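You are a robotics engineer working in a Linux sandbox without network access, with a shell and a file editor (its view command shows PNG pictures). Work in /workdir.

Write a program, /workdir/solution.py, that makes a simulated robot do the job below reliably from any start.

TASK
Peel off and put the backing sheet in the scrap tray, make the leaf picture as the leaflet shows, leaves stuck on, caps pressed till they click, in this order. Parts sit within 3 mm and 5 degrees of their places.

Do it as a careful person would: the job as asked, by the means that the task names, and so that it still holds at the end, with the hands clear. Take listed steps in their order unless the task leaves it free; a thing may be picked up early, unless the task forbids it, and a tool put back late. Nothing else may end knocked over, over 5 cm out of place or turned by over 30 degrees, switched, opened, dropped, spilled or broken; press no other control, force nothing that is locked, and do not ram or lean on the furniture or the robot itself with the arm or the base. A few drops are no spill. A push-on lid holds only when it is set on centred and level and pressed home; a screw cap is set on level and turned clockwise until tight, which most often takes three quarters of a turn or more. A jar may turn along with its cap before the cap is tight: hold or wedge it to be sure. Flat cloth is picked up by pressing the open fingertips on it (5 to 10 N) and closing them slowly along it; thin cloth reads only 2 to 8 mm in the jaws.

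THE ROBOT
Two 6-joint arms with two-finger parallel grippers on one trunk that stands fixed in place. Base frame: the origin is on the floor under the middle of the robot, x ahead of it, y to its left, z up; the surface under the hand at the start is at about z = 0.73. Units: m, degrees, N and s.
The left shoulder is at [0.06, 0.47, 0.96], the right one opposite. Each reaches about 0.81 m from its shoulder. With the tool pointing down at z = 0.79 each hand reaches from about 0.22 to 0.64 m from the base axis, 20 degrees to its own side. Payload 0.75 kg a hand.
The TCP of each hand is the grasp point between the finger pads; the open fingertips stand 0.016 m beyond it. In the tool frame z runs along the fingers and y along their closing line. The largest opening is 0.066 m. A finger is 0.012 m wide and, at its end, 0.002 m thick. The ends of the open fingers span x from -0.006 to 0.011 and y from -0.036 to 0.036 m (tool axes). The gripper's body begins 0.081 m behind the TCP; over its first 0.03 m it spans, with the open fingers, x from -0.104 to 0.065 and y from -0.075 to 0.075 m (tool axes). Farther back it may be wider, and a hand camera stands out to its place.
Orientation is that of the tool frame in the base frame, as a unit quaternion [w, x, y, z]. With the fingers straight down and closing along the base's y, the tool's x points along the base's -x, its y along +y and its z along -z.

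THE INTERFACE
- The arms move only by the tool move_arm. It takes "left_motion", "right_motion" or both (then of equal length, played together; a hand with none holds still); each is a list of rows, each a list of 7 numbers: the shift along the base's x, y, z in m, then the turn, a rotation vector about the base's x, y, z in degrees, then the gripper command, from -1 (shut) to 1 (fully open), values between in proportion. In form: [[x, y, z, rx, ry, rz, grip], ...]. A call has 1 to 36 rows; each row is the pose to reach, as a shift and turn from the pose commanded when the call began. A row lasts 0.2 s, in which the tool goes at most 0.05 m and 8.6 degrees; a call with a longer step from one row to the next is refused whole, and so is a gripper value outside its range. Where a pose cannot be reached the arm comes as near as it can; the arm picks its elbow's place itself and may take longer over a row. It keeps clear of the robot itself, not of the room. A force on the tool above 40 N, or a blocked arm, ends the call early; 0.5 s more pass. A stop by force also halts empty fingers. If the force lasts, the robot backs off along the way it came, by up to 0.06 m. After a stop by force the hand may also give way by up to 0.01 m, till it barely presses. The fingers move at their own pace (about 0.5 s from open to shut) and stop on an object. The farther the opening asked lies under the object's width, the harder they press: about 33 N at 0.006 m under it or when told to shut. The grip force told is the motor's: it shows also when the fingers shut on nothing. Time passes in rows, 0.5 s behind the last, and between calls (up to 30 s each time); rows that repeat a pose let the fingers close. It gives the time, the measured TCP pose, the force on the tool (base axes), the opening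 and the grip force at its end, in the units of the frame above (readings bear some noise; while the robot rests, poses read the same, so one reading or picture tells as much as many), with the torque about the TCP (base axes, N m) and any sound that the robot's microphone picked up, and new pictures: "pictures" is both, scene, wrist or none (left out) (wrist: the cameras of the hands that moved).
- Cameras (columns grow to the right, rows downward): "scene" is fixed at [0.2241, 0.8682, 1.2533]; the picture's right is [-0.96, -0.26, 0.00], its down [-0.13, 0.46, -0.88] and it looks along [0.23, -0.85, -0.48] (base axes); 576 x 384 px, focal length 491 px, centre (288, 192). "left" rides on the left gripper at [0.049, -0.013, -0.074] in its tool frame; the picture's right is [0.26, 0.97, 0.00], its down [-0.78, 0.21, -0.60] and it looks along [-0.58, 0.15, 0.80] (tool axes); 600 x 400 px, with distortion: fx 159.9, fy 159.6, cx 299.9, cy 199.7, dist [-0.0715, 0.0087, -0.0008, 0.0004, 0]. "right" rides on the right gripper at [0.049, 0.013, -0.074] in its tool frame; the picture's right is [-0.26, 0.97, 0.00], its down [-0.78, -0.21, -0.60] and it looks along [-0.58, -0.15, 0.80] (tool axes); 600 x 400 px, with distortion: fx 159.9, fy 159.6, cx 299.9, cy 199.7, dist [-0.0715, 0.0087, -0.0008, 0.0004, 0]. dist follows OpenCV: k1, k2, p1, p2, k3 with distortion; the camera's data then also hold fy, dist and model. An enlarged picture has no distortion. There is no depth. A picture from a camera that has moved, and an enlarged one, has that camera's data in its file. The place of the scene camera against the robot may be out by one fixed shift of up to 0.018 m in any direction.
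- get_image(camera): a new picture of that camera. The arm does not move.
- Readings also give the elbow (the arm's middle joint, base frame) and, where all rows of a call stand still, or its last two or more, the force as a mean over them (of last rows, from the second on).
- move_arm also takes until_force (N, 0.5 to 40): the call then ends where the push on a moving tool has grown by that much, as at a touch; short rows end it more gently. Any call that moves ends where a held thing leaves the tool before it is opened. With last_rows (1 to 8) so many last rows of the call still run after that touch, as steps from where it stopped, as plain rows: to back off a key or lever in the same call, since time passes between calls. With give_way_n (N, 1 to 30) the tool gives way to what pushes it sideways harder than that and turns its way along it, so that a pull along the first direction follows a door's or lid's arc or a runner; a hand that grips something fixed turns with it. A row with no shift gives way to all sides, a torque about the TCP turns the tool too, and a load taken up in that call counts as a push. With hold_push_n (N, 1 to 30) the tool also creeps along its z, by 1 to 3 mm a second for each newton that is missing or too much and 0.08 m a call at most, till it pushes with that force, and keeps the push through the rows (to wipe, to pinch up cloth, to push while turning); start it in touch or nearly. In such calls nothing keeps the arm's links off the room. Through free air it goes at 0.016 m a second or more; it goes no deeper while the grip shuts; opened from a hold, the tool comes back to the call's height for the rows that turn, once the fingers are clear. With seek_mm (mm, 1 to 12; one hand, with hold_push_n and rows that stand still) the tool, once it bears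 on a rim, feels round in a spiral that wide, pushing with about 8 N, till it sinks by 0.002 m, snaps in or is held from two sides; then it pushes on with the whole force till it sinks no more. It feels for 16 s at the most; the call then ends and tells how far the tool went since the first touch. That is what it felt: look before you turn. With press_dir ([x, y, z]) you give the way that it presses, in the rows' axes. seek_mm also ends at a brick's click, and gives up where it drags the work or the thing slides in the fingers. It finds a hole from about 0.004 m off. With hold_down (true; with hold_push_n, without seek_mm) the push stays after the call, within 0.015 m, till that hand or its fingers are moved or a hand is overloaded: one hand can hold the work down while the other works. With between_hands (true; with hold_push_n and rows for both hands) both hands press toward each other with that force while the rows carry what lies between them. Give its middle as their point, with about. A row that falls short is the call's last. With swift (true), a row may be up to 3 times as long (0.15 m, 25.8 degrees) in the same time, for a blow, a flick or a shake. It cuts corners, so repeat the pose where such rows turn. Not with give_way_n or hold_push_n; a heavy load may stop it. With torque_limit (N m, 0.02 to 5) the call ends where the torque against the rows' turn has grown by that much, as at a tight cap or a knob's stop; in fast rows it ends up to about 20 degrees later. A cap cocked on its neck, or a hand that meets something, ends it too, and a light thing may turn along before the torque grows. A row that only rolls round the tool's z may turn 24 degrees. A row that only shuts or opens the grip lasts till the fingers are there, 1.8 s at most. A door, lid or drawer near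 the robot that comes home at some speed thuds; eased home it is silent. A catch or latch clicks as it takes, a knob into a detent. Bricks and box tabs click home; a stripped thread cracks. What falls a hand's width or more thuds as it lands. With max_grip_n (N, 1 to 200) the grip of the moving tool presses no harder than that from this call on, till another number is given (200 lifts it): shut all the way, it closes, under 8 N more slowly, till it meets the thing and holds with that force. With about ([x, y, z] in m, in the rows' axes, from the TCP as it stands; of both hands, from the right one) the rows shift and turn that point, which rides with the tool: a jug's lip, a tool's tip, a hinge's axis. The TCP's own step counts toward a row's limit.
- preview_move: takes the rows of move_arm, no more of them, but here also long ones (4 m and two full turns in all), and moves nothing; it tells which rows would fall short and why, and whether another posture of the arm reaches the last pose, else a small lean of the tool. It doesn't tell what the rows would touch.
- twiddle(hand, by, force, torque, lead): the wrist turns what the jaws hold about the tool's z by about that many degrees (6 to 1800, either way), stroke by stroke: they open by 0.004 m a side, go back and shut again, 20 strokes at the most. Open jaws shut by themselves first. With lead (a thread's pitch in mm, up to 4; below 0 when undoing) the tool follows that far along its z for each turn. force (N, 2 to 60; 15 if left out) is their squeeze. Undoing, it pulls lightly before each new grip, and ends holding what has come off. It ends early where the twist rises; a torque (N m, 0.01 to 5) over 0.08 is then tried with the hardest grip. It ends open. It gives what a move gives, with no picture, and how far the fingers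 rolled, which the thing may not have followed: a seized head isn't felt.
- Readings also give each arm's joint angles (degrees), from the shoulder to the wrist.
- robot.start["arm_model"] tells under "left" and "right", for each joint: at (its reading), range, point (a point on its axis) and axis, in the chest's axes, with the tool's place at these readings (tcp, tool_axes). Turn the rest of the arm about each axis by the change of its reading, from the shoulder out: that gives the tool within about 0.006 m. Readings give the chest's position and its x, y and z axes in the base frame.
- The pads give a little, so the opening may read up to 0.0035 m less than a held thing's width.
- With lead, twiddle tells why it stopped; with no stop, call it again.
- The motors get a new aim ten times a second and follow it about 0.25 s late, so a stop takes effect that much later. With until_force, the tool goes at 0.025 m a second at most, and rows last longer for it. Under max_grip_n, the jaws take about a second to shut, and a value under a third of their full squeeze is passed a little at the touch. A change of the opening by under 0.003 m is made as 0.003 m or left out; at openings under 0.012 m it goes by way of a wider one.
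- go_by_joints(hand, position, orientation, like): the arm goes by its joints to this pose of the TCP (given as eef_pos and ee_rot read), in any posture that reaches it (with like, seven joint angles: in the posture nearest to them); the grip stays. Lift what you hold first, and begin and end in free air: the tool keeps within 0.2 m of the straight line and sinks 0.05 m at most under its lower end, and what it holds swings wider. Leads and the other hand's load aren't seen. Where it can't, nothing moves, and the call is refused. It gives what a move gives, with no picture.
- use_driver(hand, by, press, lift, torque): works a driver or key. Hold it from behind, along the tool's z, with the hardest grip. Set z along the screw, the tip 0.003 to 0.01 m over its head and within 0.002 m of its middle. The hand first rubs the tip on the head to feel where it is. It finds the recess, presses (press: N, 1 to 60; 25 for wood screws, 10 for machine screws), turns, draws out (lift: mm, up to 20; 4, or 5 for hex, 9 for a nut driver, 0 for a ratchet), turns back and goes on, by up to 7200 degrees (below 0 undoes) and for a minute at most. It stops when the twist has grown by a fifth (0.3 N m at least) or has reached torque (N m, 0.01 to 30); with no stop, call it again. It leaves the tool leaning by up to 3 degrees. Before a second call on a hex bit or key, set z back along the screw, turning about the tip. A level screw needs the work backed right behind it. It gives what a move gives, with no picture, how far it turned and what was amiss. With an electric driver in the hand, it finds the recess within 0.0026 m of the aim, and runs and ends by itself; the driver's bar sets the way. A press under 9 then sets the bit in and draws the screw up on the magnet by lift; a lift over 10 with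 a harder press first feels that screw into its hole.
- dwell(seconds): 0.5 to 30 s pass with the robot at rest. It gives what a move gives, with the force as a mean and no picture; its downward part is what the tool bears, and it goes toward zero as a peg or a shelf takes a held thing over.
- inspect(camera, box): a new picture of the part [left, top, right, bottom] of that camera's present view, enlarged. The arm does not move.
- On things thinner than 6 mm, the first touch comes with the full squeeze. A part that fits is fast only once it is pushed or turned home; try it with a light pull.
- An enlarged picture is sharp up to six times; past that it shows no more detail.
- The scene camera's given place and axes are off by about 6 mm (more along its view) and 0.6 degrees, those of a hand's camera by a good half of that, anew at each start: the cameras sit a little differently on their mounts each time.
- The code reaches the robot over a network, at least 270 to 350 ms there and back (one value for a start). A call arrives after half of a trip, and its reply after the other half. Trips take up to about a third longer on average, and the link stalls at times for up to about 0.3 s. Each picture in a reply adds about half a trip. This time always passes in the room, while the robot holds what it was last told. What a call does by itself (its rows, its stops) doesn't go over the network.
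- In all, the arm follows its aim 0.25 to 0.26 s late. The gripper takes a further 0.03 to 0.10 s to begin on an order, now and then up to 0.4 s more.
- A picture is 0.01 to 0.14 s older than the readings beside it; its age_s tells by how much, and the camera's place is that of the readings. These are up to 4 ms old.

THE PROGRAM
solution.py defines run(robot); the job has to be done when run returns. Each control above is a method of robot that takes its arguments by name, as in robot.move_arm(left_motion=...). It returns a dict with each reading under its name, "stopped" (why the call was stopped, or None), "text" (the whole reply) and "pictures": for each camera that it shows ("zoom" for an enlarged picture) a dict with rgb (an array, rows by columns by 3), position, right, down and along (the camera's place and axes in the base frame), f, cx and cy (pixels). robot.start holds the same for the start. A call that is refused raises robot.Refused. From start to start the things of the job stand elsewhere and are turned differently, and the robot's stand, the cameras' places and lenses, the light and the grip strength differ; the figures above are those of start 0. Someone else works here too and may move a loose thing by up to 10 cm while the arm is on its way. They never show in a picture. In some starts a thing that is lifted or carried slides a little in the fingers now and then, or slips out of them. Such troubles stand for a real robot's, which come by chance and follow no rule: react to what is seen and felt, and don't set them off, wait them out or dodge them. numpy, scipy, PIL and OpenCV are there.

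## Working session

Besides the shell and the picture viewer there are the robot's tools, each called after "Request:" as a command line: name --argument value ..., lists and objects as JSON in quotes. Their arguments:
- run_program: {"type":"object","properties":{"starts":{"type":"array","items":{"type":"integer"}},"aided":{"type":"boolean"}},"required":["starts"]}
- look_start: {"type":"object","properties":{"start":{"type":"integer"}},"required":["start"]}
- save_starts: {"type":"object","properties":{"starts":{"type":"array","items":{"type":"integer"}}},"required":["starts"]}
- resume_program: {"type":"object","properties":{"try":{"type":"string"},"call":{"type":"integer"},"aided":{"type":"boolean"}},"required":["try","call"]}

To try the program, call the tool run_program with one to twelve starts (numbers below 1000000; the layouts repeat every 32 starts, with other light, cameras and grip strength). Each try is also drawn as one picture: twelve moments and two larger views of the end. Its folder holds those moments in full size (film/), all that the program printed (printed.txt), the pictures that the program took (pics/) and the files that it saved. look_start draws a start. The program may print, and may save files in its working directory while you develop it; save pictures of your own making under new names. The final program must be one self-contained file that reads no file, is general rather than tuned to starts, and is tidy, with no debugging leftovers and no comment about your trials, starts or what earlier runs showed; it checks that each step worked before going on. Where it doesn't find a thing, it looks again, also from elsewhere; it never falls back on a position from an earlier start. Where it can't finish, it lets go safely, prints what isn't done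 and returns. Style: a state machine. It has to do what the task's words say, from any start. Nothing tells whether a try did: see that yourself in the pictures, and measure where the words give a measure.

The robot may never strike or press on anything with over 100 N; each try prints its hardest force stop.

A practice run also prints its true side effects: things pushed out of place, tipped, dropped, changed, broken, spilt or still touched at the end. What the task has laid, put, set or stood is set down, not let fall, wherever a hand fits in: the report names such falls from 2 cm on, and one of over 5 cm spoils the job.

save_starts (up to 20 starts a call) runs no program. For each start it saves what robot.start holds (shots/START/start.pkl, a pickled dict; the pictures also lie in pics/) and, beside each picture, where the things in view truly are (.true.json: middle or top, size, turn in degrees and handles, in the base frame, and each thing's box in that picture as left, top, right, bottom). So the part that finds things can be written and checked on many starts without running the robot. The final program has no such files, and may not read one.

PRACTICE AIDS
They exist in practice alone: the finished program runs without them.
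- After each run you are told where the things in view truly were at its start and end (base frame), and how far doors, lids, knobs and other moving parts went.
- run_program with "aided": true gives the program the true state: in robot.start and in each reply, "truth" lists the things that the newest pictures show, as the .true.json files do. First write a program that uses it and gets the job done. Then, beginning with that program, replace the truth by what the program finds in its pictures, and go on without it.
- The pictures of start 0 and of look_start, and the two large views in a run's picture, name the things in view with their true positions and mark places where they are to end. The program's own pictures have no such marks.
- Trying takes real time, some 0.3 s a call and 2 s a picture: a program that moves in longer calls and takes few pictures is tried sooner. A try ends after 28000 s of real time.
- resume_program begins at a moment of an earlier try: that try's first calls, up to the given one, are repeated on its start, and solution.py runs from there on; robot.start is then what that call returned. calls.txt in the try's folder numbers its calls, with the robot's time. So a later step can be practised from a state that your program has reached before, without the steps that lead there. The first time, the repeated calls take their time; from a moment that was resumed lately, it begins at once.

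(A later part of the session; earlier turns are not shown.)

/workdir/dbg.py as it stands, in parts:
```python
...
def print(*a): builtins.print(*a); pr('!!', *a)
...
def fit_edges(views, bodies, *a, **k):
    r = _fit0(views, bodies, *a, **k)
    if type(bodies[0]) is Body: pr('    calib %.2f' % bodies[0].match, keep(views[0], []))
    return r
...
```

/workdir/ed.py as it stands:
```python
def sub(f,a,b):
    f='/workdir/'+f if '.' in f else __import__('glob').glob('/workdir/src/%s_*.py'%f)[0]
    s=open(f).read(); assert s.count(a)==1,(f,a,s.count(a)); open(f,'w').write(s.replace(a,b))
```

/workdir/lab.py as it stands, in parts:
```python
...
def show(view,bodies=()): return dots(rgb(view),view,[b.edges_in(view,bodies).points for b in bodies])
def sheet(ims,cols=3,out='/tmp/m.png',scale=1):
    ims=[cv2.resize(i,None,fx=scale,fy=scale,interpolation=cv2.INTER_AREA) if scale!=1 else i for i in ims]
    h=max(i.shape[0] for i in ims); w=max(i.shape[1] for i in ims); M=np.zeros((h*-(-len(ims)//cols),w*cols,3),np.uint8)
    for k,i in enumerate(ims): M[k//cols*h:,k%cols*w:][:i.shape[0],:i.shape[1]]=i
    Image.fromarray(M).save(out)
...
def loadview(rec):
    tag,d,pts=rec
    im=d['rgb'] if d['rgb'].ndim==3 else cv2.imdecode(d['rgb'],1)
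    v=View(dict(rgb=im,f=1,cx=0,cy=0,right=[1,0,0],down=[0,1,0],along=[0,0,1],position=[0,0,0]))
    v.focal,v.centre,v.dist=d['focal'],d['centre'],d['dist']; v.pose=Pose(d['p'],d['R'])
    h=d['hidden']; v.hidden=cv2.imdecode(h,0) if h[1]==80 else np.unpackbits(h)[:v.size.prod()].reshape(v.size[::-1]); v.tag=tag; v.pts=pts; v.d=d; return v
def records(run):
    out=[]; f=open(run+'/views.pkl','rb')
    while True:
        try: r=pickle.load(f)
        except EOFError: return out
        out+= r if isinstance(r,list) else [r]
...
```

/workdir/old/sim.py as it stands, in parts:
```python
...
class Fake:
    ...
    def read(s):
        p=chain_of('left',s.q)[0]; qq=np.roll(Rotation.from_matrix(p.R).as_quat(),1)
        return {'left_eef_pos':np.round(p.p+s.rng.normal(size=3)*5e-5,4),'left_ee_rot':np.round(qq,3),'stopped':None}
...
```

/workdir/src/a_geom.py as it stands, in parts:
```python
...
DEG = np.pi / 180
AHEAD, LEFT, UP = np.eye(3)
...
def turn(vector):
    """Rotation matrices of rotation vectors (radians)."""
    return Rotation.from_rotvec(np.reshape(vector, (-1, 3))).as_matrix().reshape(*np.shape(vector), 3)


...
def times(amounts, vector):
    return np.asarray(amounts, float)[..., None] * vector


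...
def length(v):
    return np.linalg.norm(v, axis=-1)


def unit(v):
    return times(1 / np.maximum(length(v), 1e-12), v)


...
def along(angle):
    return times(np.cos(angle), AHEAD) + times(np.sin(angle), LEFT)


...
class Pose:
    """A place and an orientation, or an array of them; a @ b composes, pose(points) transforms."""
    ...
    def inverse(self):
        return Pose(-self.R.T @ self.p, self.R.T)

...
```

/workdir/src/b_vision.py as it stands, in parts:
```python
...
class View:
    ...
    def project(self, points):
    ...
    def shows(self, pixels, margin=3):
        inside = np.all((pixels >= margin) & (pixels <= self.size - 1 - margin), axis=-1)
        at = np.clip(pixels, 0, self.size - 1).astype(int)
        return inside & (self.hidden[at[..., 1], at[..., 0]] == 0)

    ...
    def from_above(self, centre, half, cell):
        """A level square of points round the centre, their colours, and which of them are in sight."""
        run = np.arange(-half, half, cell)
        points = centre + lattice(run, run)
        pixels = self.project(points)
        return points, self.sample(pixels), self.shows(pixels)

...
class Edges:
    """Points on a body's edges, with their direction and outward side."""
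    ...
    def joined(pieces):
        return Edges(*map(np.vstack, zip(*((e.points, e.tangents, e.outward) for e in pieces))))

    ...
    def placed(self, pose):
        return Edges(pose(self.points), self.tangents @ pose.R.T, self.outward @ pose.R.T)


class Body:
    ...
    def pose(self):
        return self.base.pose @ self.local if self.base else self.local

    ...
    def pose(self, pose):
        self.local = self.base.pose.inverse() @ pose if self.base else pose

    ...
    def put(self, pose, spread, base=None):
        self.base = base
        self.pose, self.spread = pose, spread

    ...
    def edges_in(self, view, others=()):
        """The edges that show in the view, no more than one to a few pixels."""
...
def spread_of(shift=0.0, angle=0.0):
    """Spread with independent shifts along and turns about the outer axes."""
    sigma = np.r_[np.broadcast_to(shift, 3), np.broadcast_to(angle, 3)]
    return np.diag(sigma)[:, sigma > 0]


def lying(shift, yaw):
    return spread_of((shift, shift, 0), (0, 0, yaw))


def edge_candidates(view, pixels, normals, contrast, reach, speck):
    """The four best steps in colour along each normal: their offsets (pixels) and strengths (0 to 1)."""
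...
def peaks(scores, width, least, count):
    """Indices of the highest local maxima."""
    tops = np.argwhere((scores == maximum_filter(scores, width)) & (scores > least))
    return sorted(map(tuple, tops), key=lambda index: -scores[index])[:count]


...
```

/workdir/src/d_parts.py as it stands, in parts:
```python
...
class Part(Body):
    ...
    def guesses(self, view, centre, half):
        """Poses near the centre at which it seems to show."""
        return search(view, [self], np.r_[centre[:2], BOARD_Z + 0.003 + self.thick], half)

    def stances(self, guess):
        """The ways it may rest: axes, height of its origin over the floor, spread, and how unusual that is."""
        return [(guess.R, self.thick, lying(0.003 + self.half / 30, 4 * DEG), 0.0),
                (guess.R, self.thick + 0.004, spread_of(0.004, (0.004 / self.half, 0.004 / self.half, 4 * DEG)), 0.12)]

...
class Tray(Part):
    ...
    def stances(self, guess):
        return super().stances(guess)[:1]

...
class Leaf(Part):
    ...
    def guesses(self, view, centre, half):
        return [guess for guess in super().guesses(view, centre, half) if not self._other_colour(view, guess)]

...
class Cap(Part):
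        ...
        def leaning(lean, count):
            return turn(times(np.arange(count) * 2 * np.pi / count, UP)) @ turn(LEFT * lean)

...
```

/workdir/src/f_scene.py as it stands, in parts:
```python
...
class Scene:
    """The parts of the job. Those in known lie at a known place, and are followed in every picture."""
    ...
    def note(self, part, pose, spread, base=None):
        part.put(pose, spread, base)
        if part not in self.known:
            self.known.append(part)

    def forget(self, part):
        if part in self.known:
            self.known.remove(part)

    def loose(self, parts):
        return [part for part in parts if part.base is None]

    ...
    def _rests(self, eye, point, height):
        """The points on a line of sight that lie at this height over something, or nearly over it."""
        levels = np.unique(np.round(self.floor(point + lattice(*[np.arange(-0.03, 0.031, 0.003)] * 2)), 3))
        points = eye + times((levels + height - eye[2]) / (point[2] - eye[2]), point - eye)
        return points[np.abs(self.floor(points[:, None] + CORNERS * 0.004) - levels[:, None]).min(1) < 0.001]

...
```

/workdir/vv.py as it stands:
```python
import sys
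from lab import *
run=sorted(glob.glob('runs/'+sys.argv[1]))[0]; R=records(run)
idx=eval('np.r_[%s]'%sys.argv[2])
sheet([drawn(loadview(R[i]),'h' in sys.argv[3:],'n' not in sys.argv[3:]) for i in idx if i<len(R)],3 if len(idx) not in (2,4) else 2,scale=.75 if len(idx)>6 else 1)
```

```bash
cd /workdir && python - <<'P'
from ed import sub
sub('c','''    return Edges.joined(Edges((start + times(shares, run)) * mirror, unit(run) * mirror, unit(outward) * mirror)
                        for start, run, outward, shares in lines for mirror in ([1, 1, 1], [1, -1, 1]))''','''    return Edges.joined(Edges((start + times(shares, run) + 0.00012 * unit(outward)) * mirror, unit(run) * mirror,
                              unit(outward) * mirror)
                        for start, run, outward, shares in lines for mirror in ([1, 1, 1], [1, -1, 1]))''')
sub('e','spread_of(0.003, 0.004))','spread_of(0.003, 0.007))')
sub('e','if fingers.match > 0.7:','if fingers.match > 0.78:')
P
grep -n -B1 -E "find cap 0\.[3-6]|panel doesn" runs/037_start3/out.txt | cut -c1-150 | head -40; grep -n -B6 "panel doesn" runs/037_start3/out.txt | cut -c1-250;  python vv.py '037_start11' 115,117,119,121,123,125
```

```text
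25-    find green leaf 0.64/100 [-170.  135.   13.] y15 l0 1.0s
26:    find cap 0.56/48 [-244.  119.   -4.] y3 l0 1.0s
--
145-      look 129 r [-2.1 -1.7  0.2  0.5 -0.5 -1.2] a0.61 cap0.78/42 cap0.66/83 scr0.55/54 bac0.32/33 
146:    find cap 0.46/74 [-203. -286.    5.] y-177 l180 0.3s
--
151-      look 131 r [-0.5  0.6  2.2 -0.  -0.2 -0. ] a0.60 cap0.55/98 
152:    find cap 0.64/48 [-203. -286.    5.] y3 l0 0.4s
--
157-      look 133 r [-1.1 -0.7 -2.2  0.4 -0.3 -1.2] a0.63 cap0.78/45 scr0.57/50 bac0.26/33 cap0.73/84 
158:    find cap 0.34/74 [-205. -285.    5.] y-177 l180 0.3s
--
163-      look 135 r [ 0.1  1.2  1.7 -0.  -0.3 -0.2] a0.55 cap0.52/97 
164:    find cap 0.61/48 [-205. -285.    5.] y3 l0 0.3s
--
169-      look 137 r [-1.2 -1.2 -3.1  0.2 -0.2 -1.3] a0.62 cap0.78/47 scr0.54/47 bac0.17/30 cap0.71/87 
170:    find cap 0.40/54 [-205. -285.    5.] y3 l0 0.3s
--
175-      look 145 r [ 0.6 -0.  -0.5 -0.1 -0.4  0.2] a0.59 mat0.84/39 pin0.26/7 scr0.39/52 bac0.95/48 cap0.86/25 H[ 0.6  0.2 -0.6  0.  -1.9  0. ]
176:!! Setback: the panel doesn't show where it was
--
204-      look 173 l [-1.6  0.8  1.3  0.1  0.   0.5] a0.59 cap0.59/79 
205:    find cap 0.38/53 [-243.  119.   -4.] y3 l0 0.3s
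170-    find cap 0.40/54 [-205. -285.    5.] y3 l0 0.3s
171-      look 139 r [ 0.3  0.4 -0.9  0.2 -0.1 -0.2] a0.62 cap0.79/46 scr0.58/26 cap0.63/85 
172-      look 141 r [ 0.4 -0.1 -0.2 -0.2  0.1  0.2] a0.58 cap0.67/46 cap0.59/85 
173-    picked gap 0.0139 [-0.4  0.  -0.   0.2  0.   0.2]
174-      look 143 r [ 2.  -0.2  1.6 -0.6 -1.2  1.2] a0.65 mat0.87/47 pin0.36/22 scr0.34/50 bac0.91/34 fra0.89/44 cap0.93/16 H[ 0.1  0.   0.1  0.  -0.1  0. ]
175-      look 145 r [ 0.6 -0.  -0.5 -0.1 -0.4  0.2] a0.59 mat0.84/39 pin0.26/7 scr0.39/52 bac0.95/48 cap0.86/25 H[ 0.6  0.2 -0.6  0.  -1.9  0. ]
176:!! Setback: the panel doesn't show where it was
```

View /tmp/m.png

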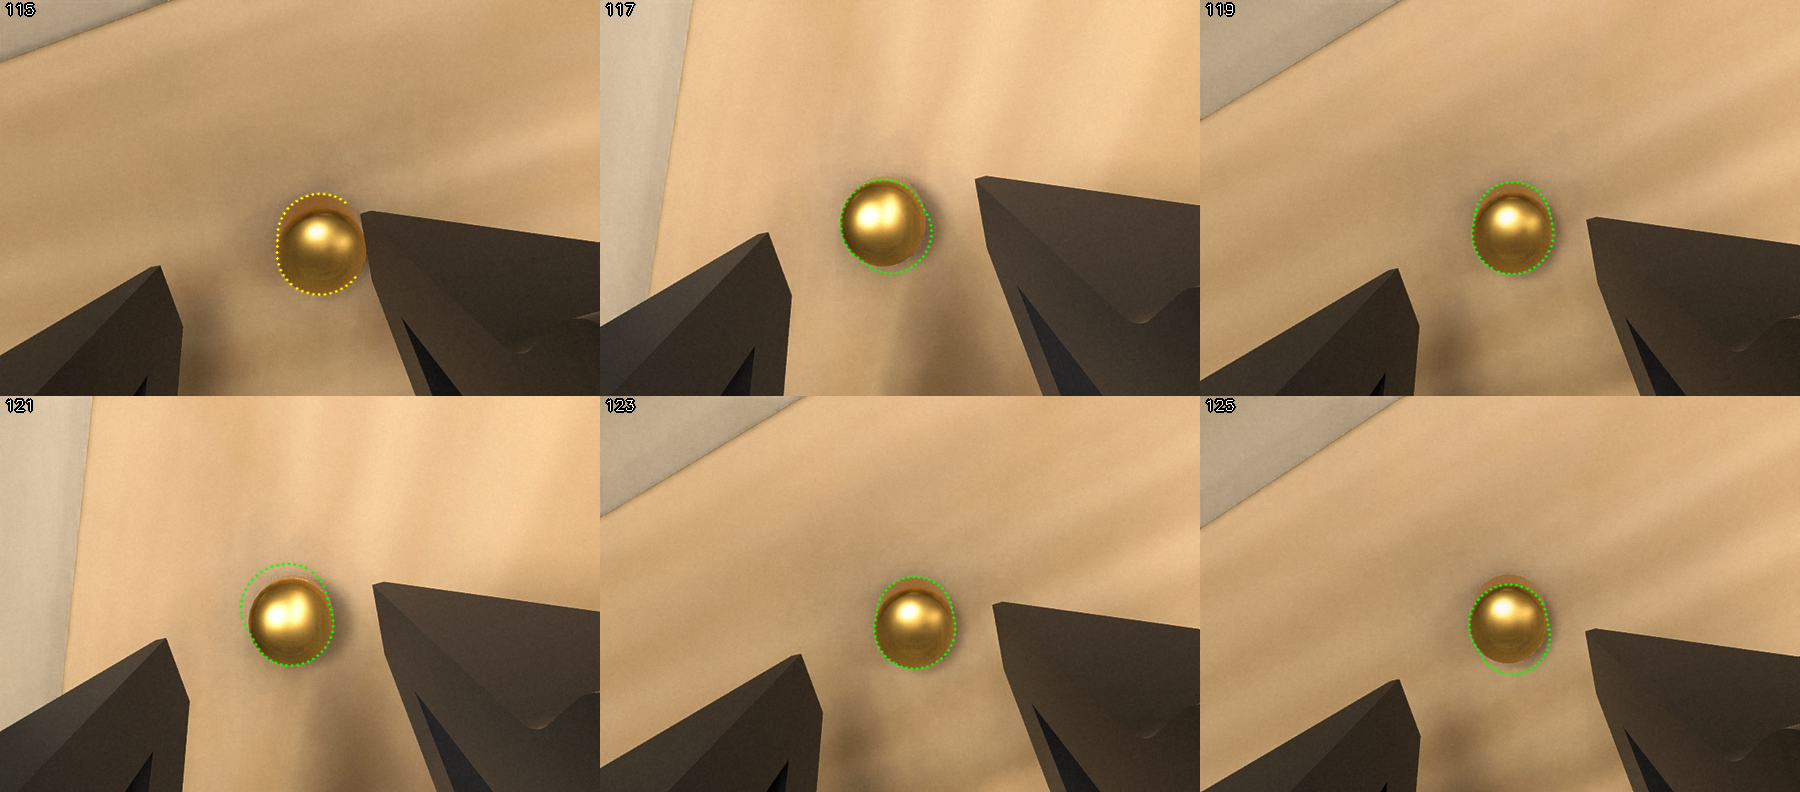

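```bash
cd /workdir && cat >> lab.py <<'P'
def scene_of(v):
    S=Scene(); z=spread_of(); pools={}
    for b in [S.mat,S.panel,S.sheet,S.tray,S.frame]+S.leaves+S.pins+S.caps: pools.setdefault(b.name,[]).append(b)
    for name,p,R,based in v.d['bodies']:
        b=pools[name].pop(0); S.note(b,Pose(p,R),z,S.panel if based else None)
    for p in (S.board,S.stands): p.put(S.mat.pose@p.place,z)
    return S
P
cat > c4.py <<'P'
from lab import *
ims=[]
for run,ids in (('037_start11',(115,117,119,121)),('037_start3',(129,131,133,137,173))):
  R=records('runs/'+run)
  for i in ids:
    v=loadview(R[i]); S=scene_of(v); mid=lambda c:length(v.project(c.pose.p)-v.centre*0-v.size/2)
    cap=min([c for c in S.caps if c in S.known],key=mid); c0=cap.pose; S.forget(cap)
    g=cap.guesses(v,c0.p,.02)[0]; out=[]
    for k,(axes,h,spread,odd) in enumerate(cap.stances(g)):
        for p in S._rests(v.pose.p,g.p,h):
            cap.put(Pose(p,axes),spread); fit_edges([v],[cap],screens=S.known,tries=6); out.append('%d:%.2f'%(k,cap.match))
            if k==0: im=show(v,[cap]); u=v.project(cap.pose.p).astype(int); b=np.dstack([v.colour[...,3].astype(np.uint8)]*3); ims+=[cv2.resize(x[max(u[1]-70,0):u[1]+70,max(u[0]-70,0):u[0]+70],None,fx=2,fy=2) for x in (im,b)]; d=(p-c0.p)*1e3,(cap.pose.p-c0.p)*1e3
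    print(run,i,d,' '.join(out))
sheet(ims,6)
P
python c4.py
```

```text
037_start11 115 (array([ 3.91, -1.86,  0.  ]), array([ 2.67, -0.72,  0.  ])) 0:0.29 1:0.20 2:0.34 3:0.21 4:0.21 5:0.27 6:0.26 7:0.16 8:0.23 9:0.36 10:0.40 11:0.38 12:0.61 13:0.43 14:0.33 15:0.39
037_start11 117 (array([ 1.97, -2.5 , -0.79]), array([-0.63,  0.04, -0.79])) 0:0.37 1:0.06 2:0.24 3:0.24 4:0.25 5:0.25 6:0.16 7:0.23 8:0.22 9:0.27 10:0.38 11:0.45 12:0.44 13:0.35 14:0.32 15:0.34
037_start11 119 (array([ 3.19, -0.69,  0.  ]), array([ 2.03, -0.41,  0.  ])) 0:0.25 1:0.19 2:0.31 3:0.22 4:0.25 5:0.29 6:0.28 7:0.22 8:0.21 9:0.32 10:0.29 11:0.33 12:0.46 13:0.44 14:0.36 15:0.28
037_start11 121 (array([ 3.96, -4.53, -2.95]), array([ 1.07, -1.93, -2.95])) 0:0.38 1:0.04 2:0.24 3:0.24 4:0.24 5:0.24 6:0.21 7:0.24 8:0.21 9:0.25 10:0.38 11:0.42 12:0.43 13:0.32 14:0.21 15:0.35
037_start3 129 (array([-4.37,  3.13,  0.  ]), array([-3.42,  3.58,  0.  ])) 0:0.10 1:0.47 2:0.15 3:0.29 4:0.26 5:0.35 6:0.28 7:0.22 8:0.15 9:0.14 10:0.19 11:0.19 12:0.39 13:0.20 14:0.23 15:0.23
037_start3 131 (array([ 2.23, -1.85,  0.  ]), array([-0.21, -0.14,  0.  ])) 0:0.64 1:0.57 2:0.21 3:0.22 4:0.18 5:0.20 6:0.17 7:0.23 8:0.21 9:0.21 10:0.38 11:0.49 12:0.40 13:0.37 14:0.34 15:0.36
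037_start3 133 (array([-4.13,  4.17,  0.  ]), array([-3.21,  4.09,  0.  ])) 0:0.09 1:0.35 2:0.16 3:0.27 4:0.26 5:0.33 6:0.27 7:0.30 8:0.17 9:0.14 10:0.18 11:0.14 12:0.40 13:0.19 14:0.08 15:0.24
037_start3 137 (array([-4.15,  3.21,  0.  ]), array([-3.31,  4.2 ,  0.  ])) 0:0.11 1:0.31 2:0.14 3:0.25 4:0.24 5:0.38 6:0.26 7:0.26 8:0.16 9:0.16 10:0.27 11:0.15 12:0.41 13:0.21 14:0.28 15:0.28
037_start3 173 (array([ 2.06, -0.22,  0.  ]), array([-0.01, -0.01,  0.  ])) 0:0.70 1:0.38 2:0.25 3:0.22 4:0.21 5:0.21 6:0.26 7:0.18 8:0.19 9:0.25 10:0.36 11:0.34 12:0.30 13:0.52 14:0.28 15:0.30
```

View /tmp/m.png

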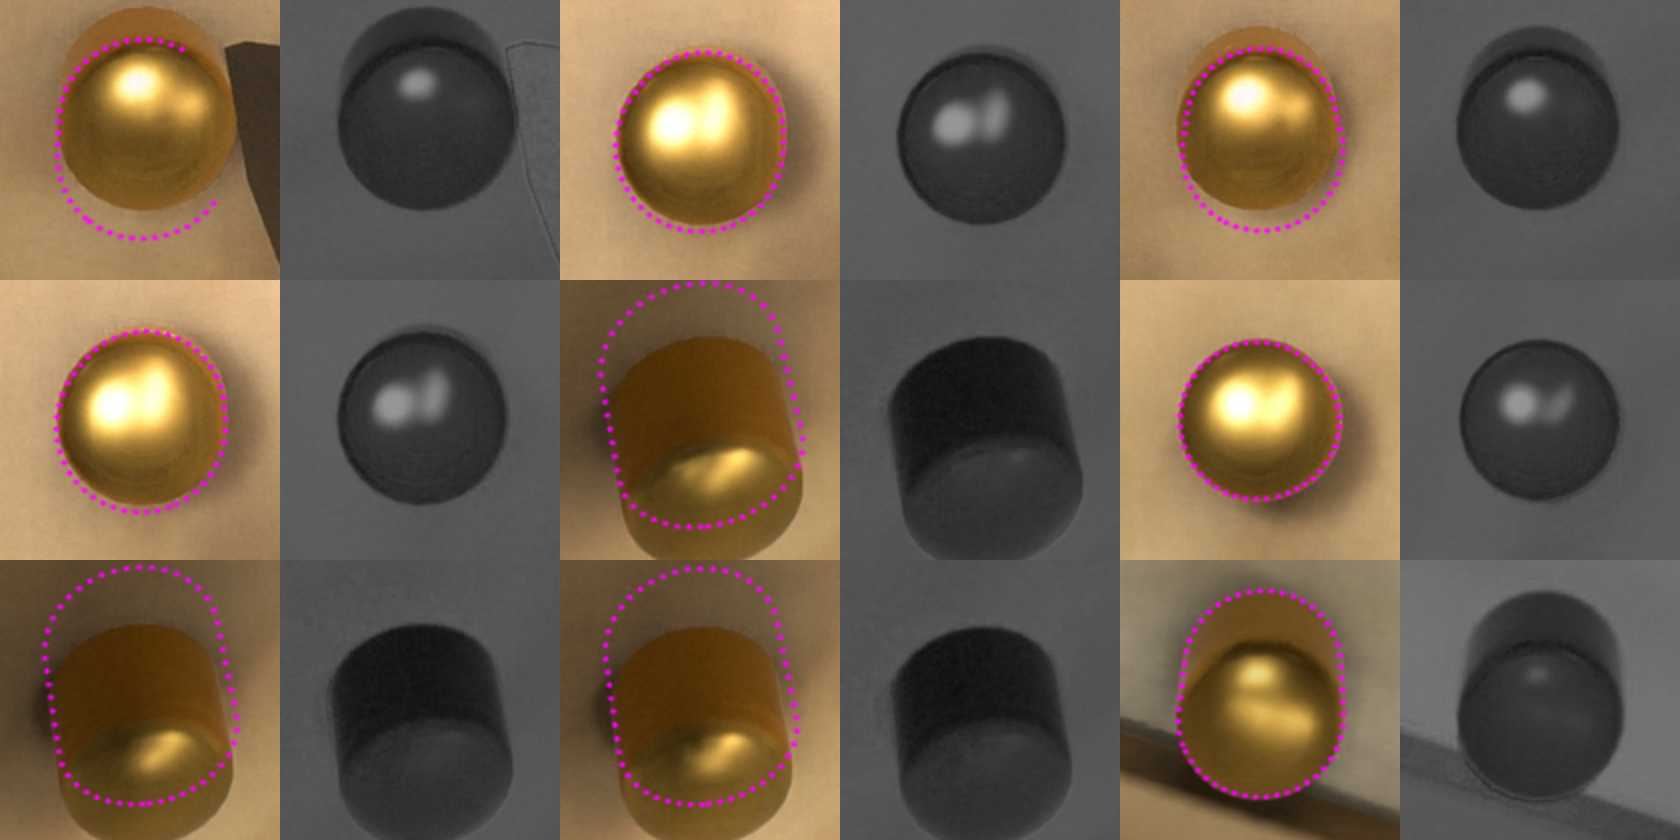

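```bash
cd /workdir && python - <<'P'
from ed import sub
sub('d','''        blueness = gaussian_filter(np.where(seen, colours[..., 3], 150), 2.0)
        around = cv2.morphologyEx(blueness, cv2.MORPH_CLOSE, cv2.getStructuringElement(cv2.MORPH_ELLIPSE, (31, 31)))
        scores = gaussian_filter(1 - blueness / around, 4.0) * (np.abs(points - centre)[..., :2].max(-1) < half)
        return [Pose(points[index]) for index in peaks(scores, 17, 0.15, 12)]
''','''        blueness = cv2.morphologyEx(gaussian_filter(np.where(seen, colours[..., 3], 150), 0.8), cv2.MORPH_OPEN, disc(3))
        depth = 1 - blueness / cv2.morphologyEx(blueness, cv2.MORPH_CLOSE, disc(15))
        shape = gaussian_filter(np.clip(depth / 0.14 - 0.5, 0, 1), 5.5)
        likely = (gaussian_filter(depth, 4.0) > 0.17) & (np.abs(points - centre)[..., :2].max(-1) < half)
        return [Pose(points[index]) for index in peaks(shape, 15, 0.3, 200) if likely[index]][:12]
''')
sub('b','''        brush = cv2.getStructuringElement(cv2.MORPH_ELLIPSE, (min(int(speck / 2), 15) * 2 + 1,) * 2)
''','''        brush = disc(min(int(speck / 2), 15))
''')
sub('b','''class View:
''','''def disc(radius):
    return cv2.getStructuringElement(cv2.MORPH_ELLIPSE, (2 * radius + 1,) * 2)


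class View:
''')
sub('d','''        return ([(np.eye(3), self.thick, lying(0.002, 0), 0.0), (turn(LEFT * np.pi), self.thick, lying(0.002, 0), 0.03)]
                + [(axes, self.half, lying(0.002, 18 * DEG), 0.08) for axes in leaning(np.pi / 2, 8)]
                + [(axes, 0.009, spread_of(0.002, (0.15, 0.15, 0)), 0.13) for axes in leaning(35 * DEG, 6)])
''','''        return ([(np.eye(3), self.thick, spread_of(0.002), 0.0), (turn(LEFT * np.pi), self.thick, spread_of(0.002), 0.03)]
                + [(axes, self.half, spread_of(0.002, (0, 0, 18 * DEG)), 0.08) for axes in leaning(np.pi / 2, 8)]
                + [(axes, 0.009, spread_of(0.002, (0.15, 0.15, 0)), 0.13) for axes in leaning(35 * DEG, 6)])
''')
P
python c4.py; python vv.py '037_start3' 142,143,144,145,128,132 h
```

```text
037_start11 115 (array([16.6 , -6.74,  0.  ]), array([16.6 , -6.74,  0.  ])) 0:0.00 1:0.00 2:0.00 3:0.00 4:0.00 5:0.00 6:0.00 7:0.00 8:0.00 9:0.00 10:0.00 11:0.00 12:0.00 13:0.00 14:0.00 15:0.00
037_start11 117 (array([-0.96,  0.43, -0.79]), array([-0.66,  0.72, -0.66])) 0:0.75 1:0.53 2:0.25 3:0.25 4:0.25 5:0.24 6:0.26 7:0.26 8:0.25 9:0.25 10:0.36 11:0.42 12:0.41 13:0.42 14:0.27 15:0.29
037_start11 119 (array([1.24, 0.29, 0.  ]), array([-0.05,  0.02,  0.18])) 0:0.85 1:0.61 2:0.31 3:0.24 4:0.26 5:0.31 6:0.28 7:0.22 8:0.23 9:0.33 10:0.37 11:0.26 12:0.45 13:0.55 14:0.27 15:0.25
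037_start11 121 (array([ 1.02, -1.59, -2.95]), array([ 1.  , -1.36, -3.31])) 0:0.75 1:0.53 2:0.22 3:0.27 4:0.24 5:0.25 6:0.23 7:0.26 8:0.25 9:0.25 10:0.33 11:0.41 12:0.43 13:0.34 14:0.28 15:0.27
037_start3 129 (array([-0.52,  0.25,  0.  ]), array([-0.79,  0.73,  1.06])) 0:0.84 1:0.61 2:0.20 3:0.31 4:0.23 5:0.60 6:0.26 7:0.34 8:0.18 9:0.43 10:0.23 11:0.22 12:0.43 13:0.36 14:0.24 15:0.38
037_start3 131 (array([0.27, 0.11, 0.  ]), array([-0.08, -0.04,  1.35])) 0:0.79 1:0.57 2:0.21 3:0.22 4:0.21 5:0.23 6:0.22 7:0.23 8:0.20 9:0.22 10:0.37 11:0.39 12:0.41 13:0.36 14:0.35 15:0.41
037_start3 133 (array([-0.29,  0.32,  0.  ]), array([-0.26,  0.27,  0.41])) 0:0.79 1:0.59 2:0.22 3:0.35 4:0.26 5:0.60 6:0.21 7:0.30 8:0.17 9:0.46 10:0.28 11:0.26 12:0.40 13:0.23 14:0.25 15:0.36
037_start3 137 (array([-0.3 ,  0.33,  0.  ]), array([-0.03,  0.05,  0.1 ])) 0:0.78 1:0.57 2:0.19 3:0.29 4:0.27 5:0.62 6:0.22 7:0.30 8:0.20 9:0.48 10:0.28 11:0.27 12:0.41 13:0.22 14:0.27 15:0.35
037_start3 173 (array([11.09,  1.53,  9.  ]), array([11.26,  1.35,  9.06])) 0:0.02 1:0.01 2:0.06 3:0.02 4:0.03 5:0.00 6:0.02 7:0.01 8:0.04 9:0.01 10:0.02 11:0.01 12:0.02 13:0.01 14:0.02 15:0.02
```

View /tmp/m.png

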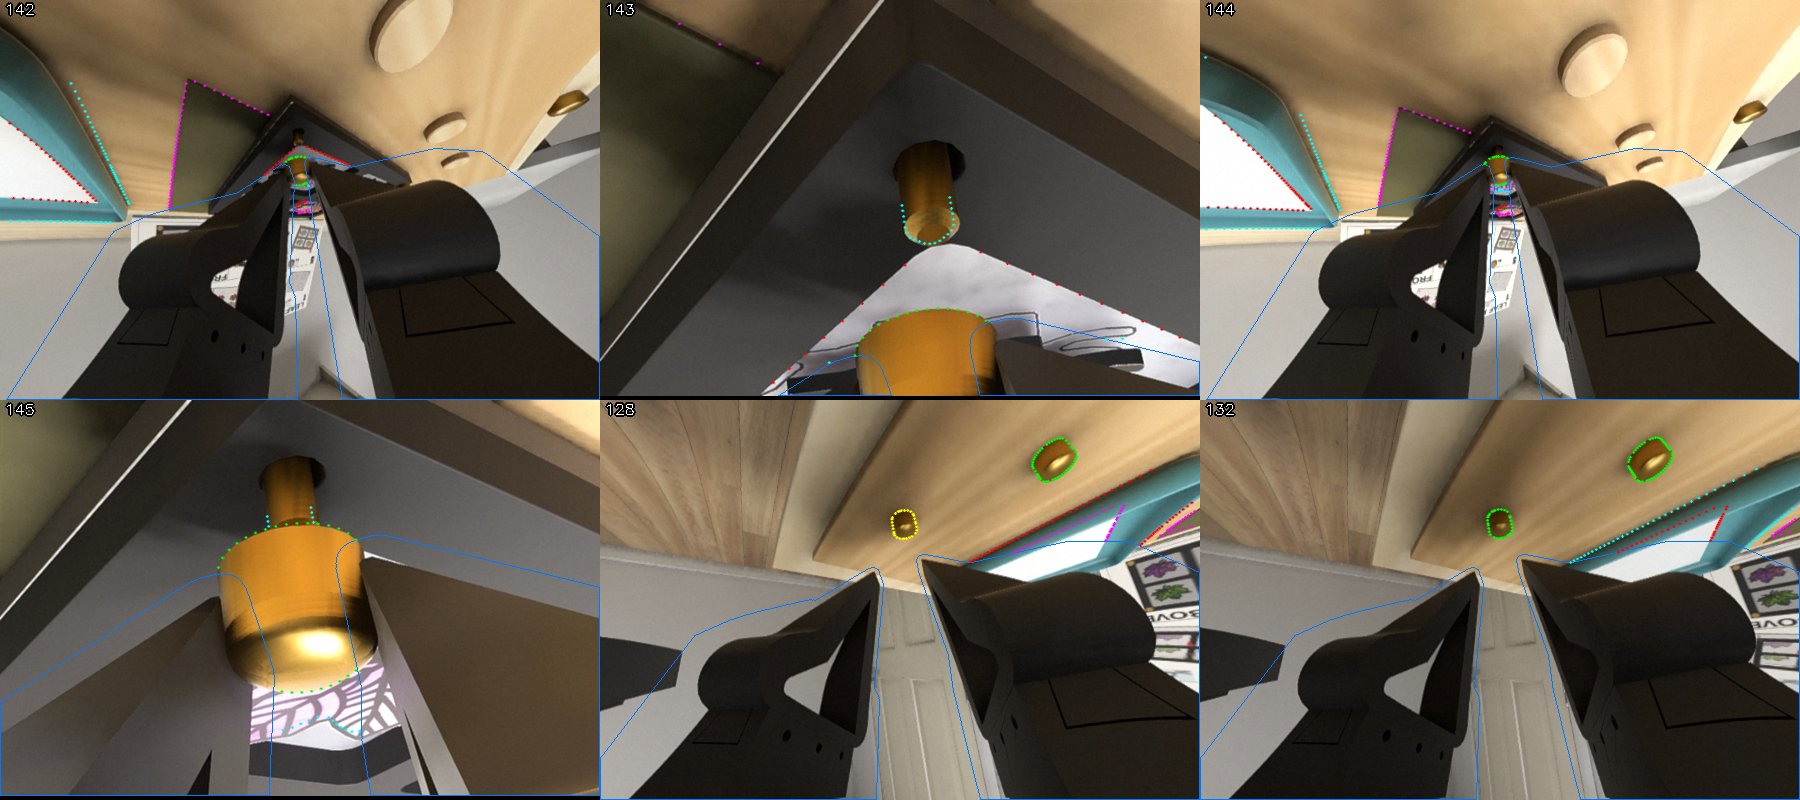

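```bash
cd /workdir && cat > c5.py <<'P'
from lab import *
ims=[]; res=[]
for run in ('037_start11','037_start3'):
  for r in records('runs/'+run):
    if not r[2]: continue
    v=loadview(r); S=scene_of(v)
    if S.tray not in S.known: continue
    t=S.tray; eye=t.pose.inverse()(v.pose.p); e=t.outline; sl=((eye-e.points)*e.outward).sum(1)/eye[2]
    for name,keep,dz in (('far',sl<0,0),('near',sl>.7,.02)):
        E=e[keep]; E.points=E.points-UP*dz; E=E.placed(t.pose); px=v.project(E.points); ok=v.shows(px,8)
        if ok.sum()<20: continue
        E=E[ok]; px=px[ok]; tt=unit(v.project(E.points+1e-5*E.tangents)-px); n=tt[:,::-1]*[1,-1]; per=((v.project(E.points+1e-5*E.outward)-px)*n).sum(1)/1e-5; n*=np.sign(per)[:,None]; per=np.abs(per)
        if np.median(per)<700: continue
        w,s=edge_candidates(v,px,n,t.contrast,int(min(.01*per.max(),60)),0); g=s[:,0]>.5
        if g.sum()>15: res.append((name,np.median(sl[keep][ok]),np.median((w[:,0]/per)[g])*1e3))
for name in ('far','near'): print(name,np.array(sorted(r[1:] for r in res if r[0]==name))[::2].T)
P
python c5.py; cat > c6.py <<'P'
from lab import *
import sys
ims=[]; n=0; errs=[]; extra=0
for run in sys.argv[1:]:
  for r in records('runs/'+run):
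    if not r[2]: continue
    v=loadview(r); S=scene_of(v)
    if v.focal[0]<200: continue
    for cap in S.loose(S.caps):
        if cap not in S.known or cap.pose.p[2]>.7475 or len(cap.edges_in(v))<25: continue
        c0=cap.pose.p; fit_edges([v],[cap])
        G=cap.guesses(v,c0,.04); e=[length(np.cross(unit(g.p-v.pose.p),c0-v.pose.p))*1e3 for g in G]; errs.append(min(e+[99])); extra+=len(e)-1
        if errs[-1]>2.5 and len(ims)<18:
            points,col,seen=v.from_above(np.r_[c0[:2],.742],.04,.001); im=np.ascontiguousarray((col[...,:3]*seen[...,None]).astype(np.uint8)); b=np.dstack([np.where(seen,col[...,3],150).astype(np.uint8)]*3)
            for g in G: im[tuple(np.clip(np.round((g.p-points[0,0])[:2]*1e3).astype(int),0,79))]=(0,0,255)
            im=cv2.resize(np.hstack([im,b]),None,fx=2.5,fy=2.5,interpolation=0); cv2.putText(im,'%s %d %.0f'%(run[-3:],v.tag,errs[-1]),(2,12),0,.5,(0,255,0)); ims.append(im)
print(len(errs),np.sort(errs)[::-1][:25],np.median(errs),extra)
if ims: sheet(ims,4)
P
python c6.py 037_start11 037_start3
```

```text
far [[-1.95 -1.66 -1.4  -0.5 ]
 [-0.06 -0.01 -0.1  -0.01]]
near [[ 0.71  0.72  0.76  0.82  0.86  0.92  1.    1.28  1.37  1.59  1.91]
 [-0.13 -3.89 -0.22 -3.36 -0.4  -0.25 -3.32 -0.31 -0.06 -3.17 -0.09]]
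47 [16.27 14.29 10.3  10.19  8.14  7.94  6.63  6.57  6.4   6.22  5.65  5.63  5.54  5.    4.93  4.82  3.99  3.65  3.6   3.19  2.91  2.83  2.44  1.87  1.24] 1.8721372546537582 61
```

View /tmp/m.png

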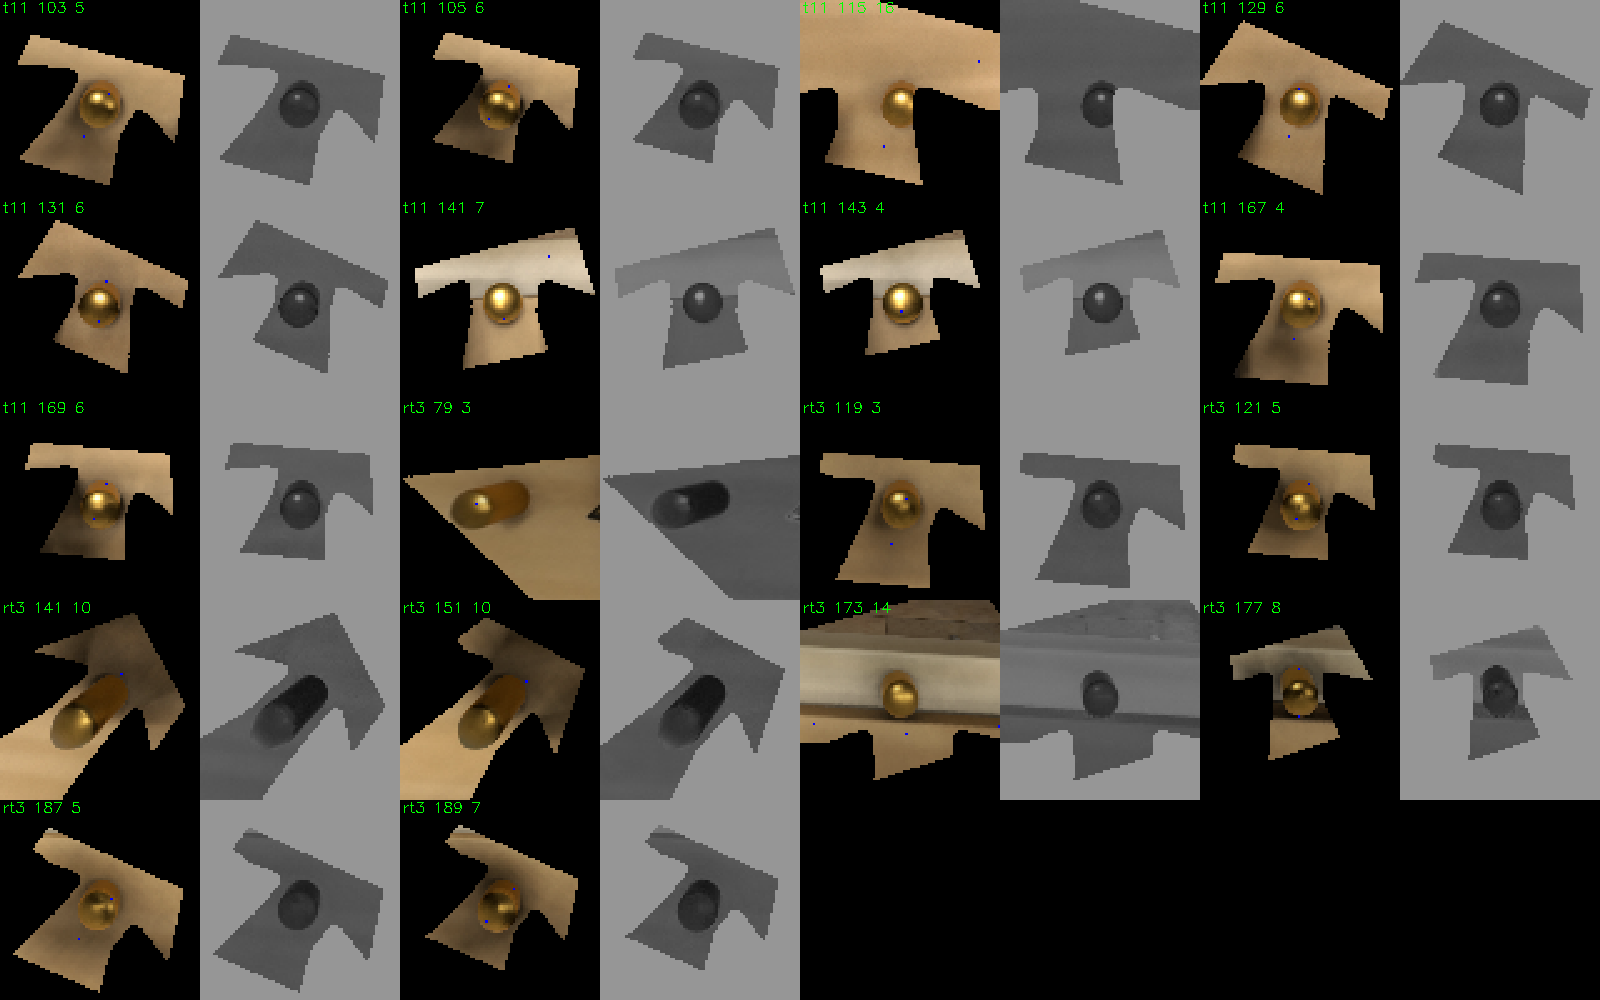

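```bash
cd /workdir && python - <<'P'
from ed import sub
sub('d','''        blueness = cv2.morphologyEx(gaussian_filter(np.where(seen, colours[..., 3], 150), 0.8), cv2.MORPH_OPEN, disc(3))
        depth = 1 - blueness / cv2.morphologyEx(blueness, cv2.MORPH_CLOSE, disc(15))
''','''        blueness = cv2.morphologyEx(gaussian_filter(colours[..., 3], 0.8), cv2.MORPH_OPEN, disc(3))
        depth = seen * (1 - blueness / np.maximum(cv2.morphologyEx(blueness * seen, cv2.MORPH_CLOSE, disc(15)), 1))
''')
s=open('c5.py').read()
s=s.replace("for name,keep,dz in (('far',sl<0,0),('near',sl>.7,.02)):","for name,keep,dz in [(n+str(k),c&(e.outward@along(k*np.pi/2-t.pose.yaw)>.9),dz) for n,c,dz in (('far',sl<0,0),('near',sl>.4,.02)) for k in range(4)]:").replace("for name in ('far','near')","for name in sorted({r[0] for r in res})").replace("<700","<500").replace("<20:","<12:").replace(">15:",">10:")
open('c5.py','w').write(s)
P
python c5.py;python c6.py 037_start11 037_start3
```

```text
far0 [[-0.8 ]
 [-0.21]]
far1 [[-1.49 -1.4  -0.4 ]
 [ 0.12 -0.1  -0.05]]
far2 [[-0.27 -0.15]
 [-0.   -0.  ]]
far3 [[-1.95 -1.66 -0.52]
 [ 0.05 -0.   -0.12]]
near1 [[  0.43   0.63   0.64   0.64   0.66   0.68   0.69   0.69   0.69   0.69   0.7    0.71   0.72   0.76   0.81   0.84   0.86   0.9    0.94   0.97   0.98   1.02   1.11   1.22   1.28   1.3    1.45   1.49
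    1.53   1.59   1.74]
 [  0.17  -0.24  -0.15 -10.85  -4.5   -3.88  -4.05   0.1   -0.04  -0.75   0.18   0.18  -5.    -3.02  -4.08  -0.2   -0.4   -2.41   2.49  -3.62  -0.6   -3.93  -2.48  -5.04  -0.31  -0.01  -4.13  -2.68
   -2.94  -3.17  -4.64]]
near2 [[ 0.47  0.5   0.69  0.73  0.8   0.92  1.01  1.06  1.14  1.25  1.53  1.72  1.91]
 [-0.41 -3.49 -0.37 -0.84  0.07 -0.25 -6.06 -6.31 -5.42 -5.42 -6.75 -1.31 -0.09]]
47 [1.92 1.59 1.14 1.1  1.03 0.94 0.88 0.87 0.79 0.78 0.66 0.65 0.64 0.63 0.62 0.62 0.61 0.61 0.55 0.55 0.54 0.52 0.5  0.48 0.46] 0.4761131290836905 0
```

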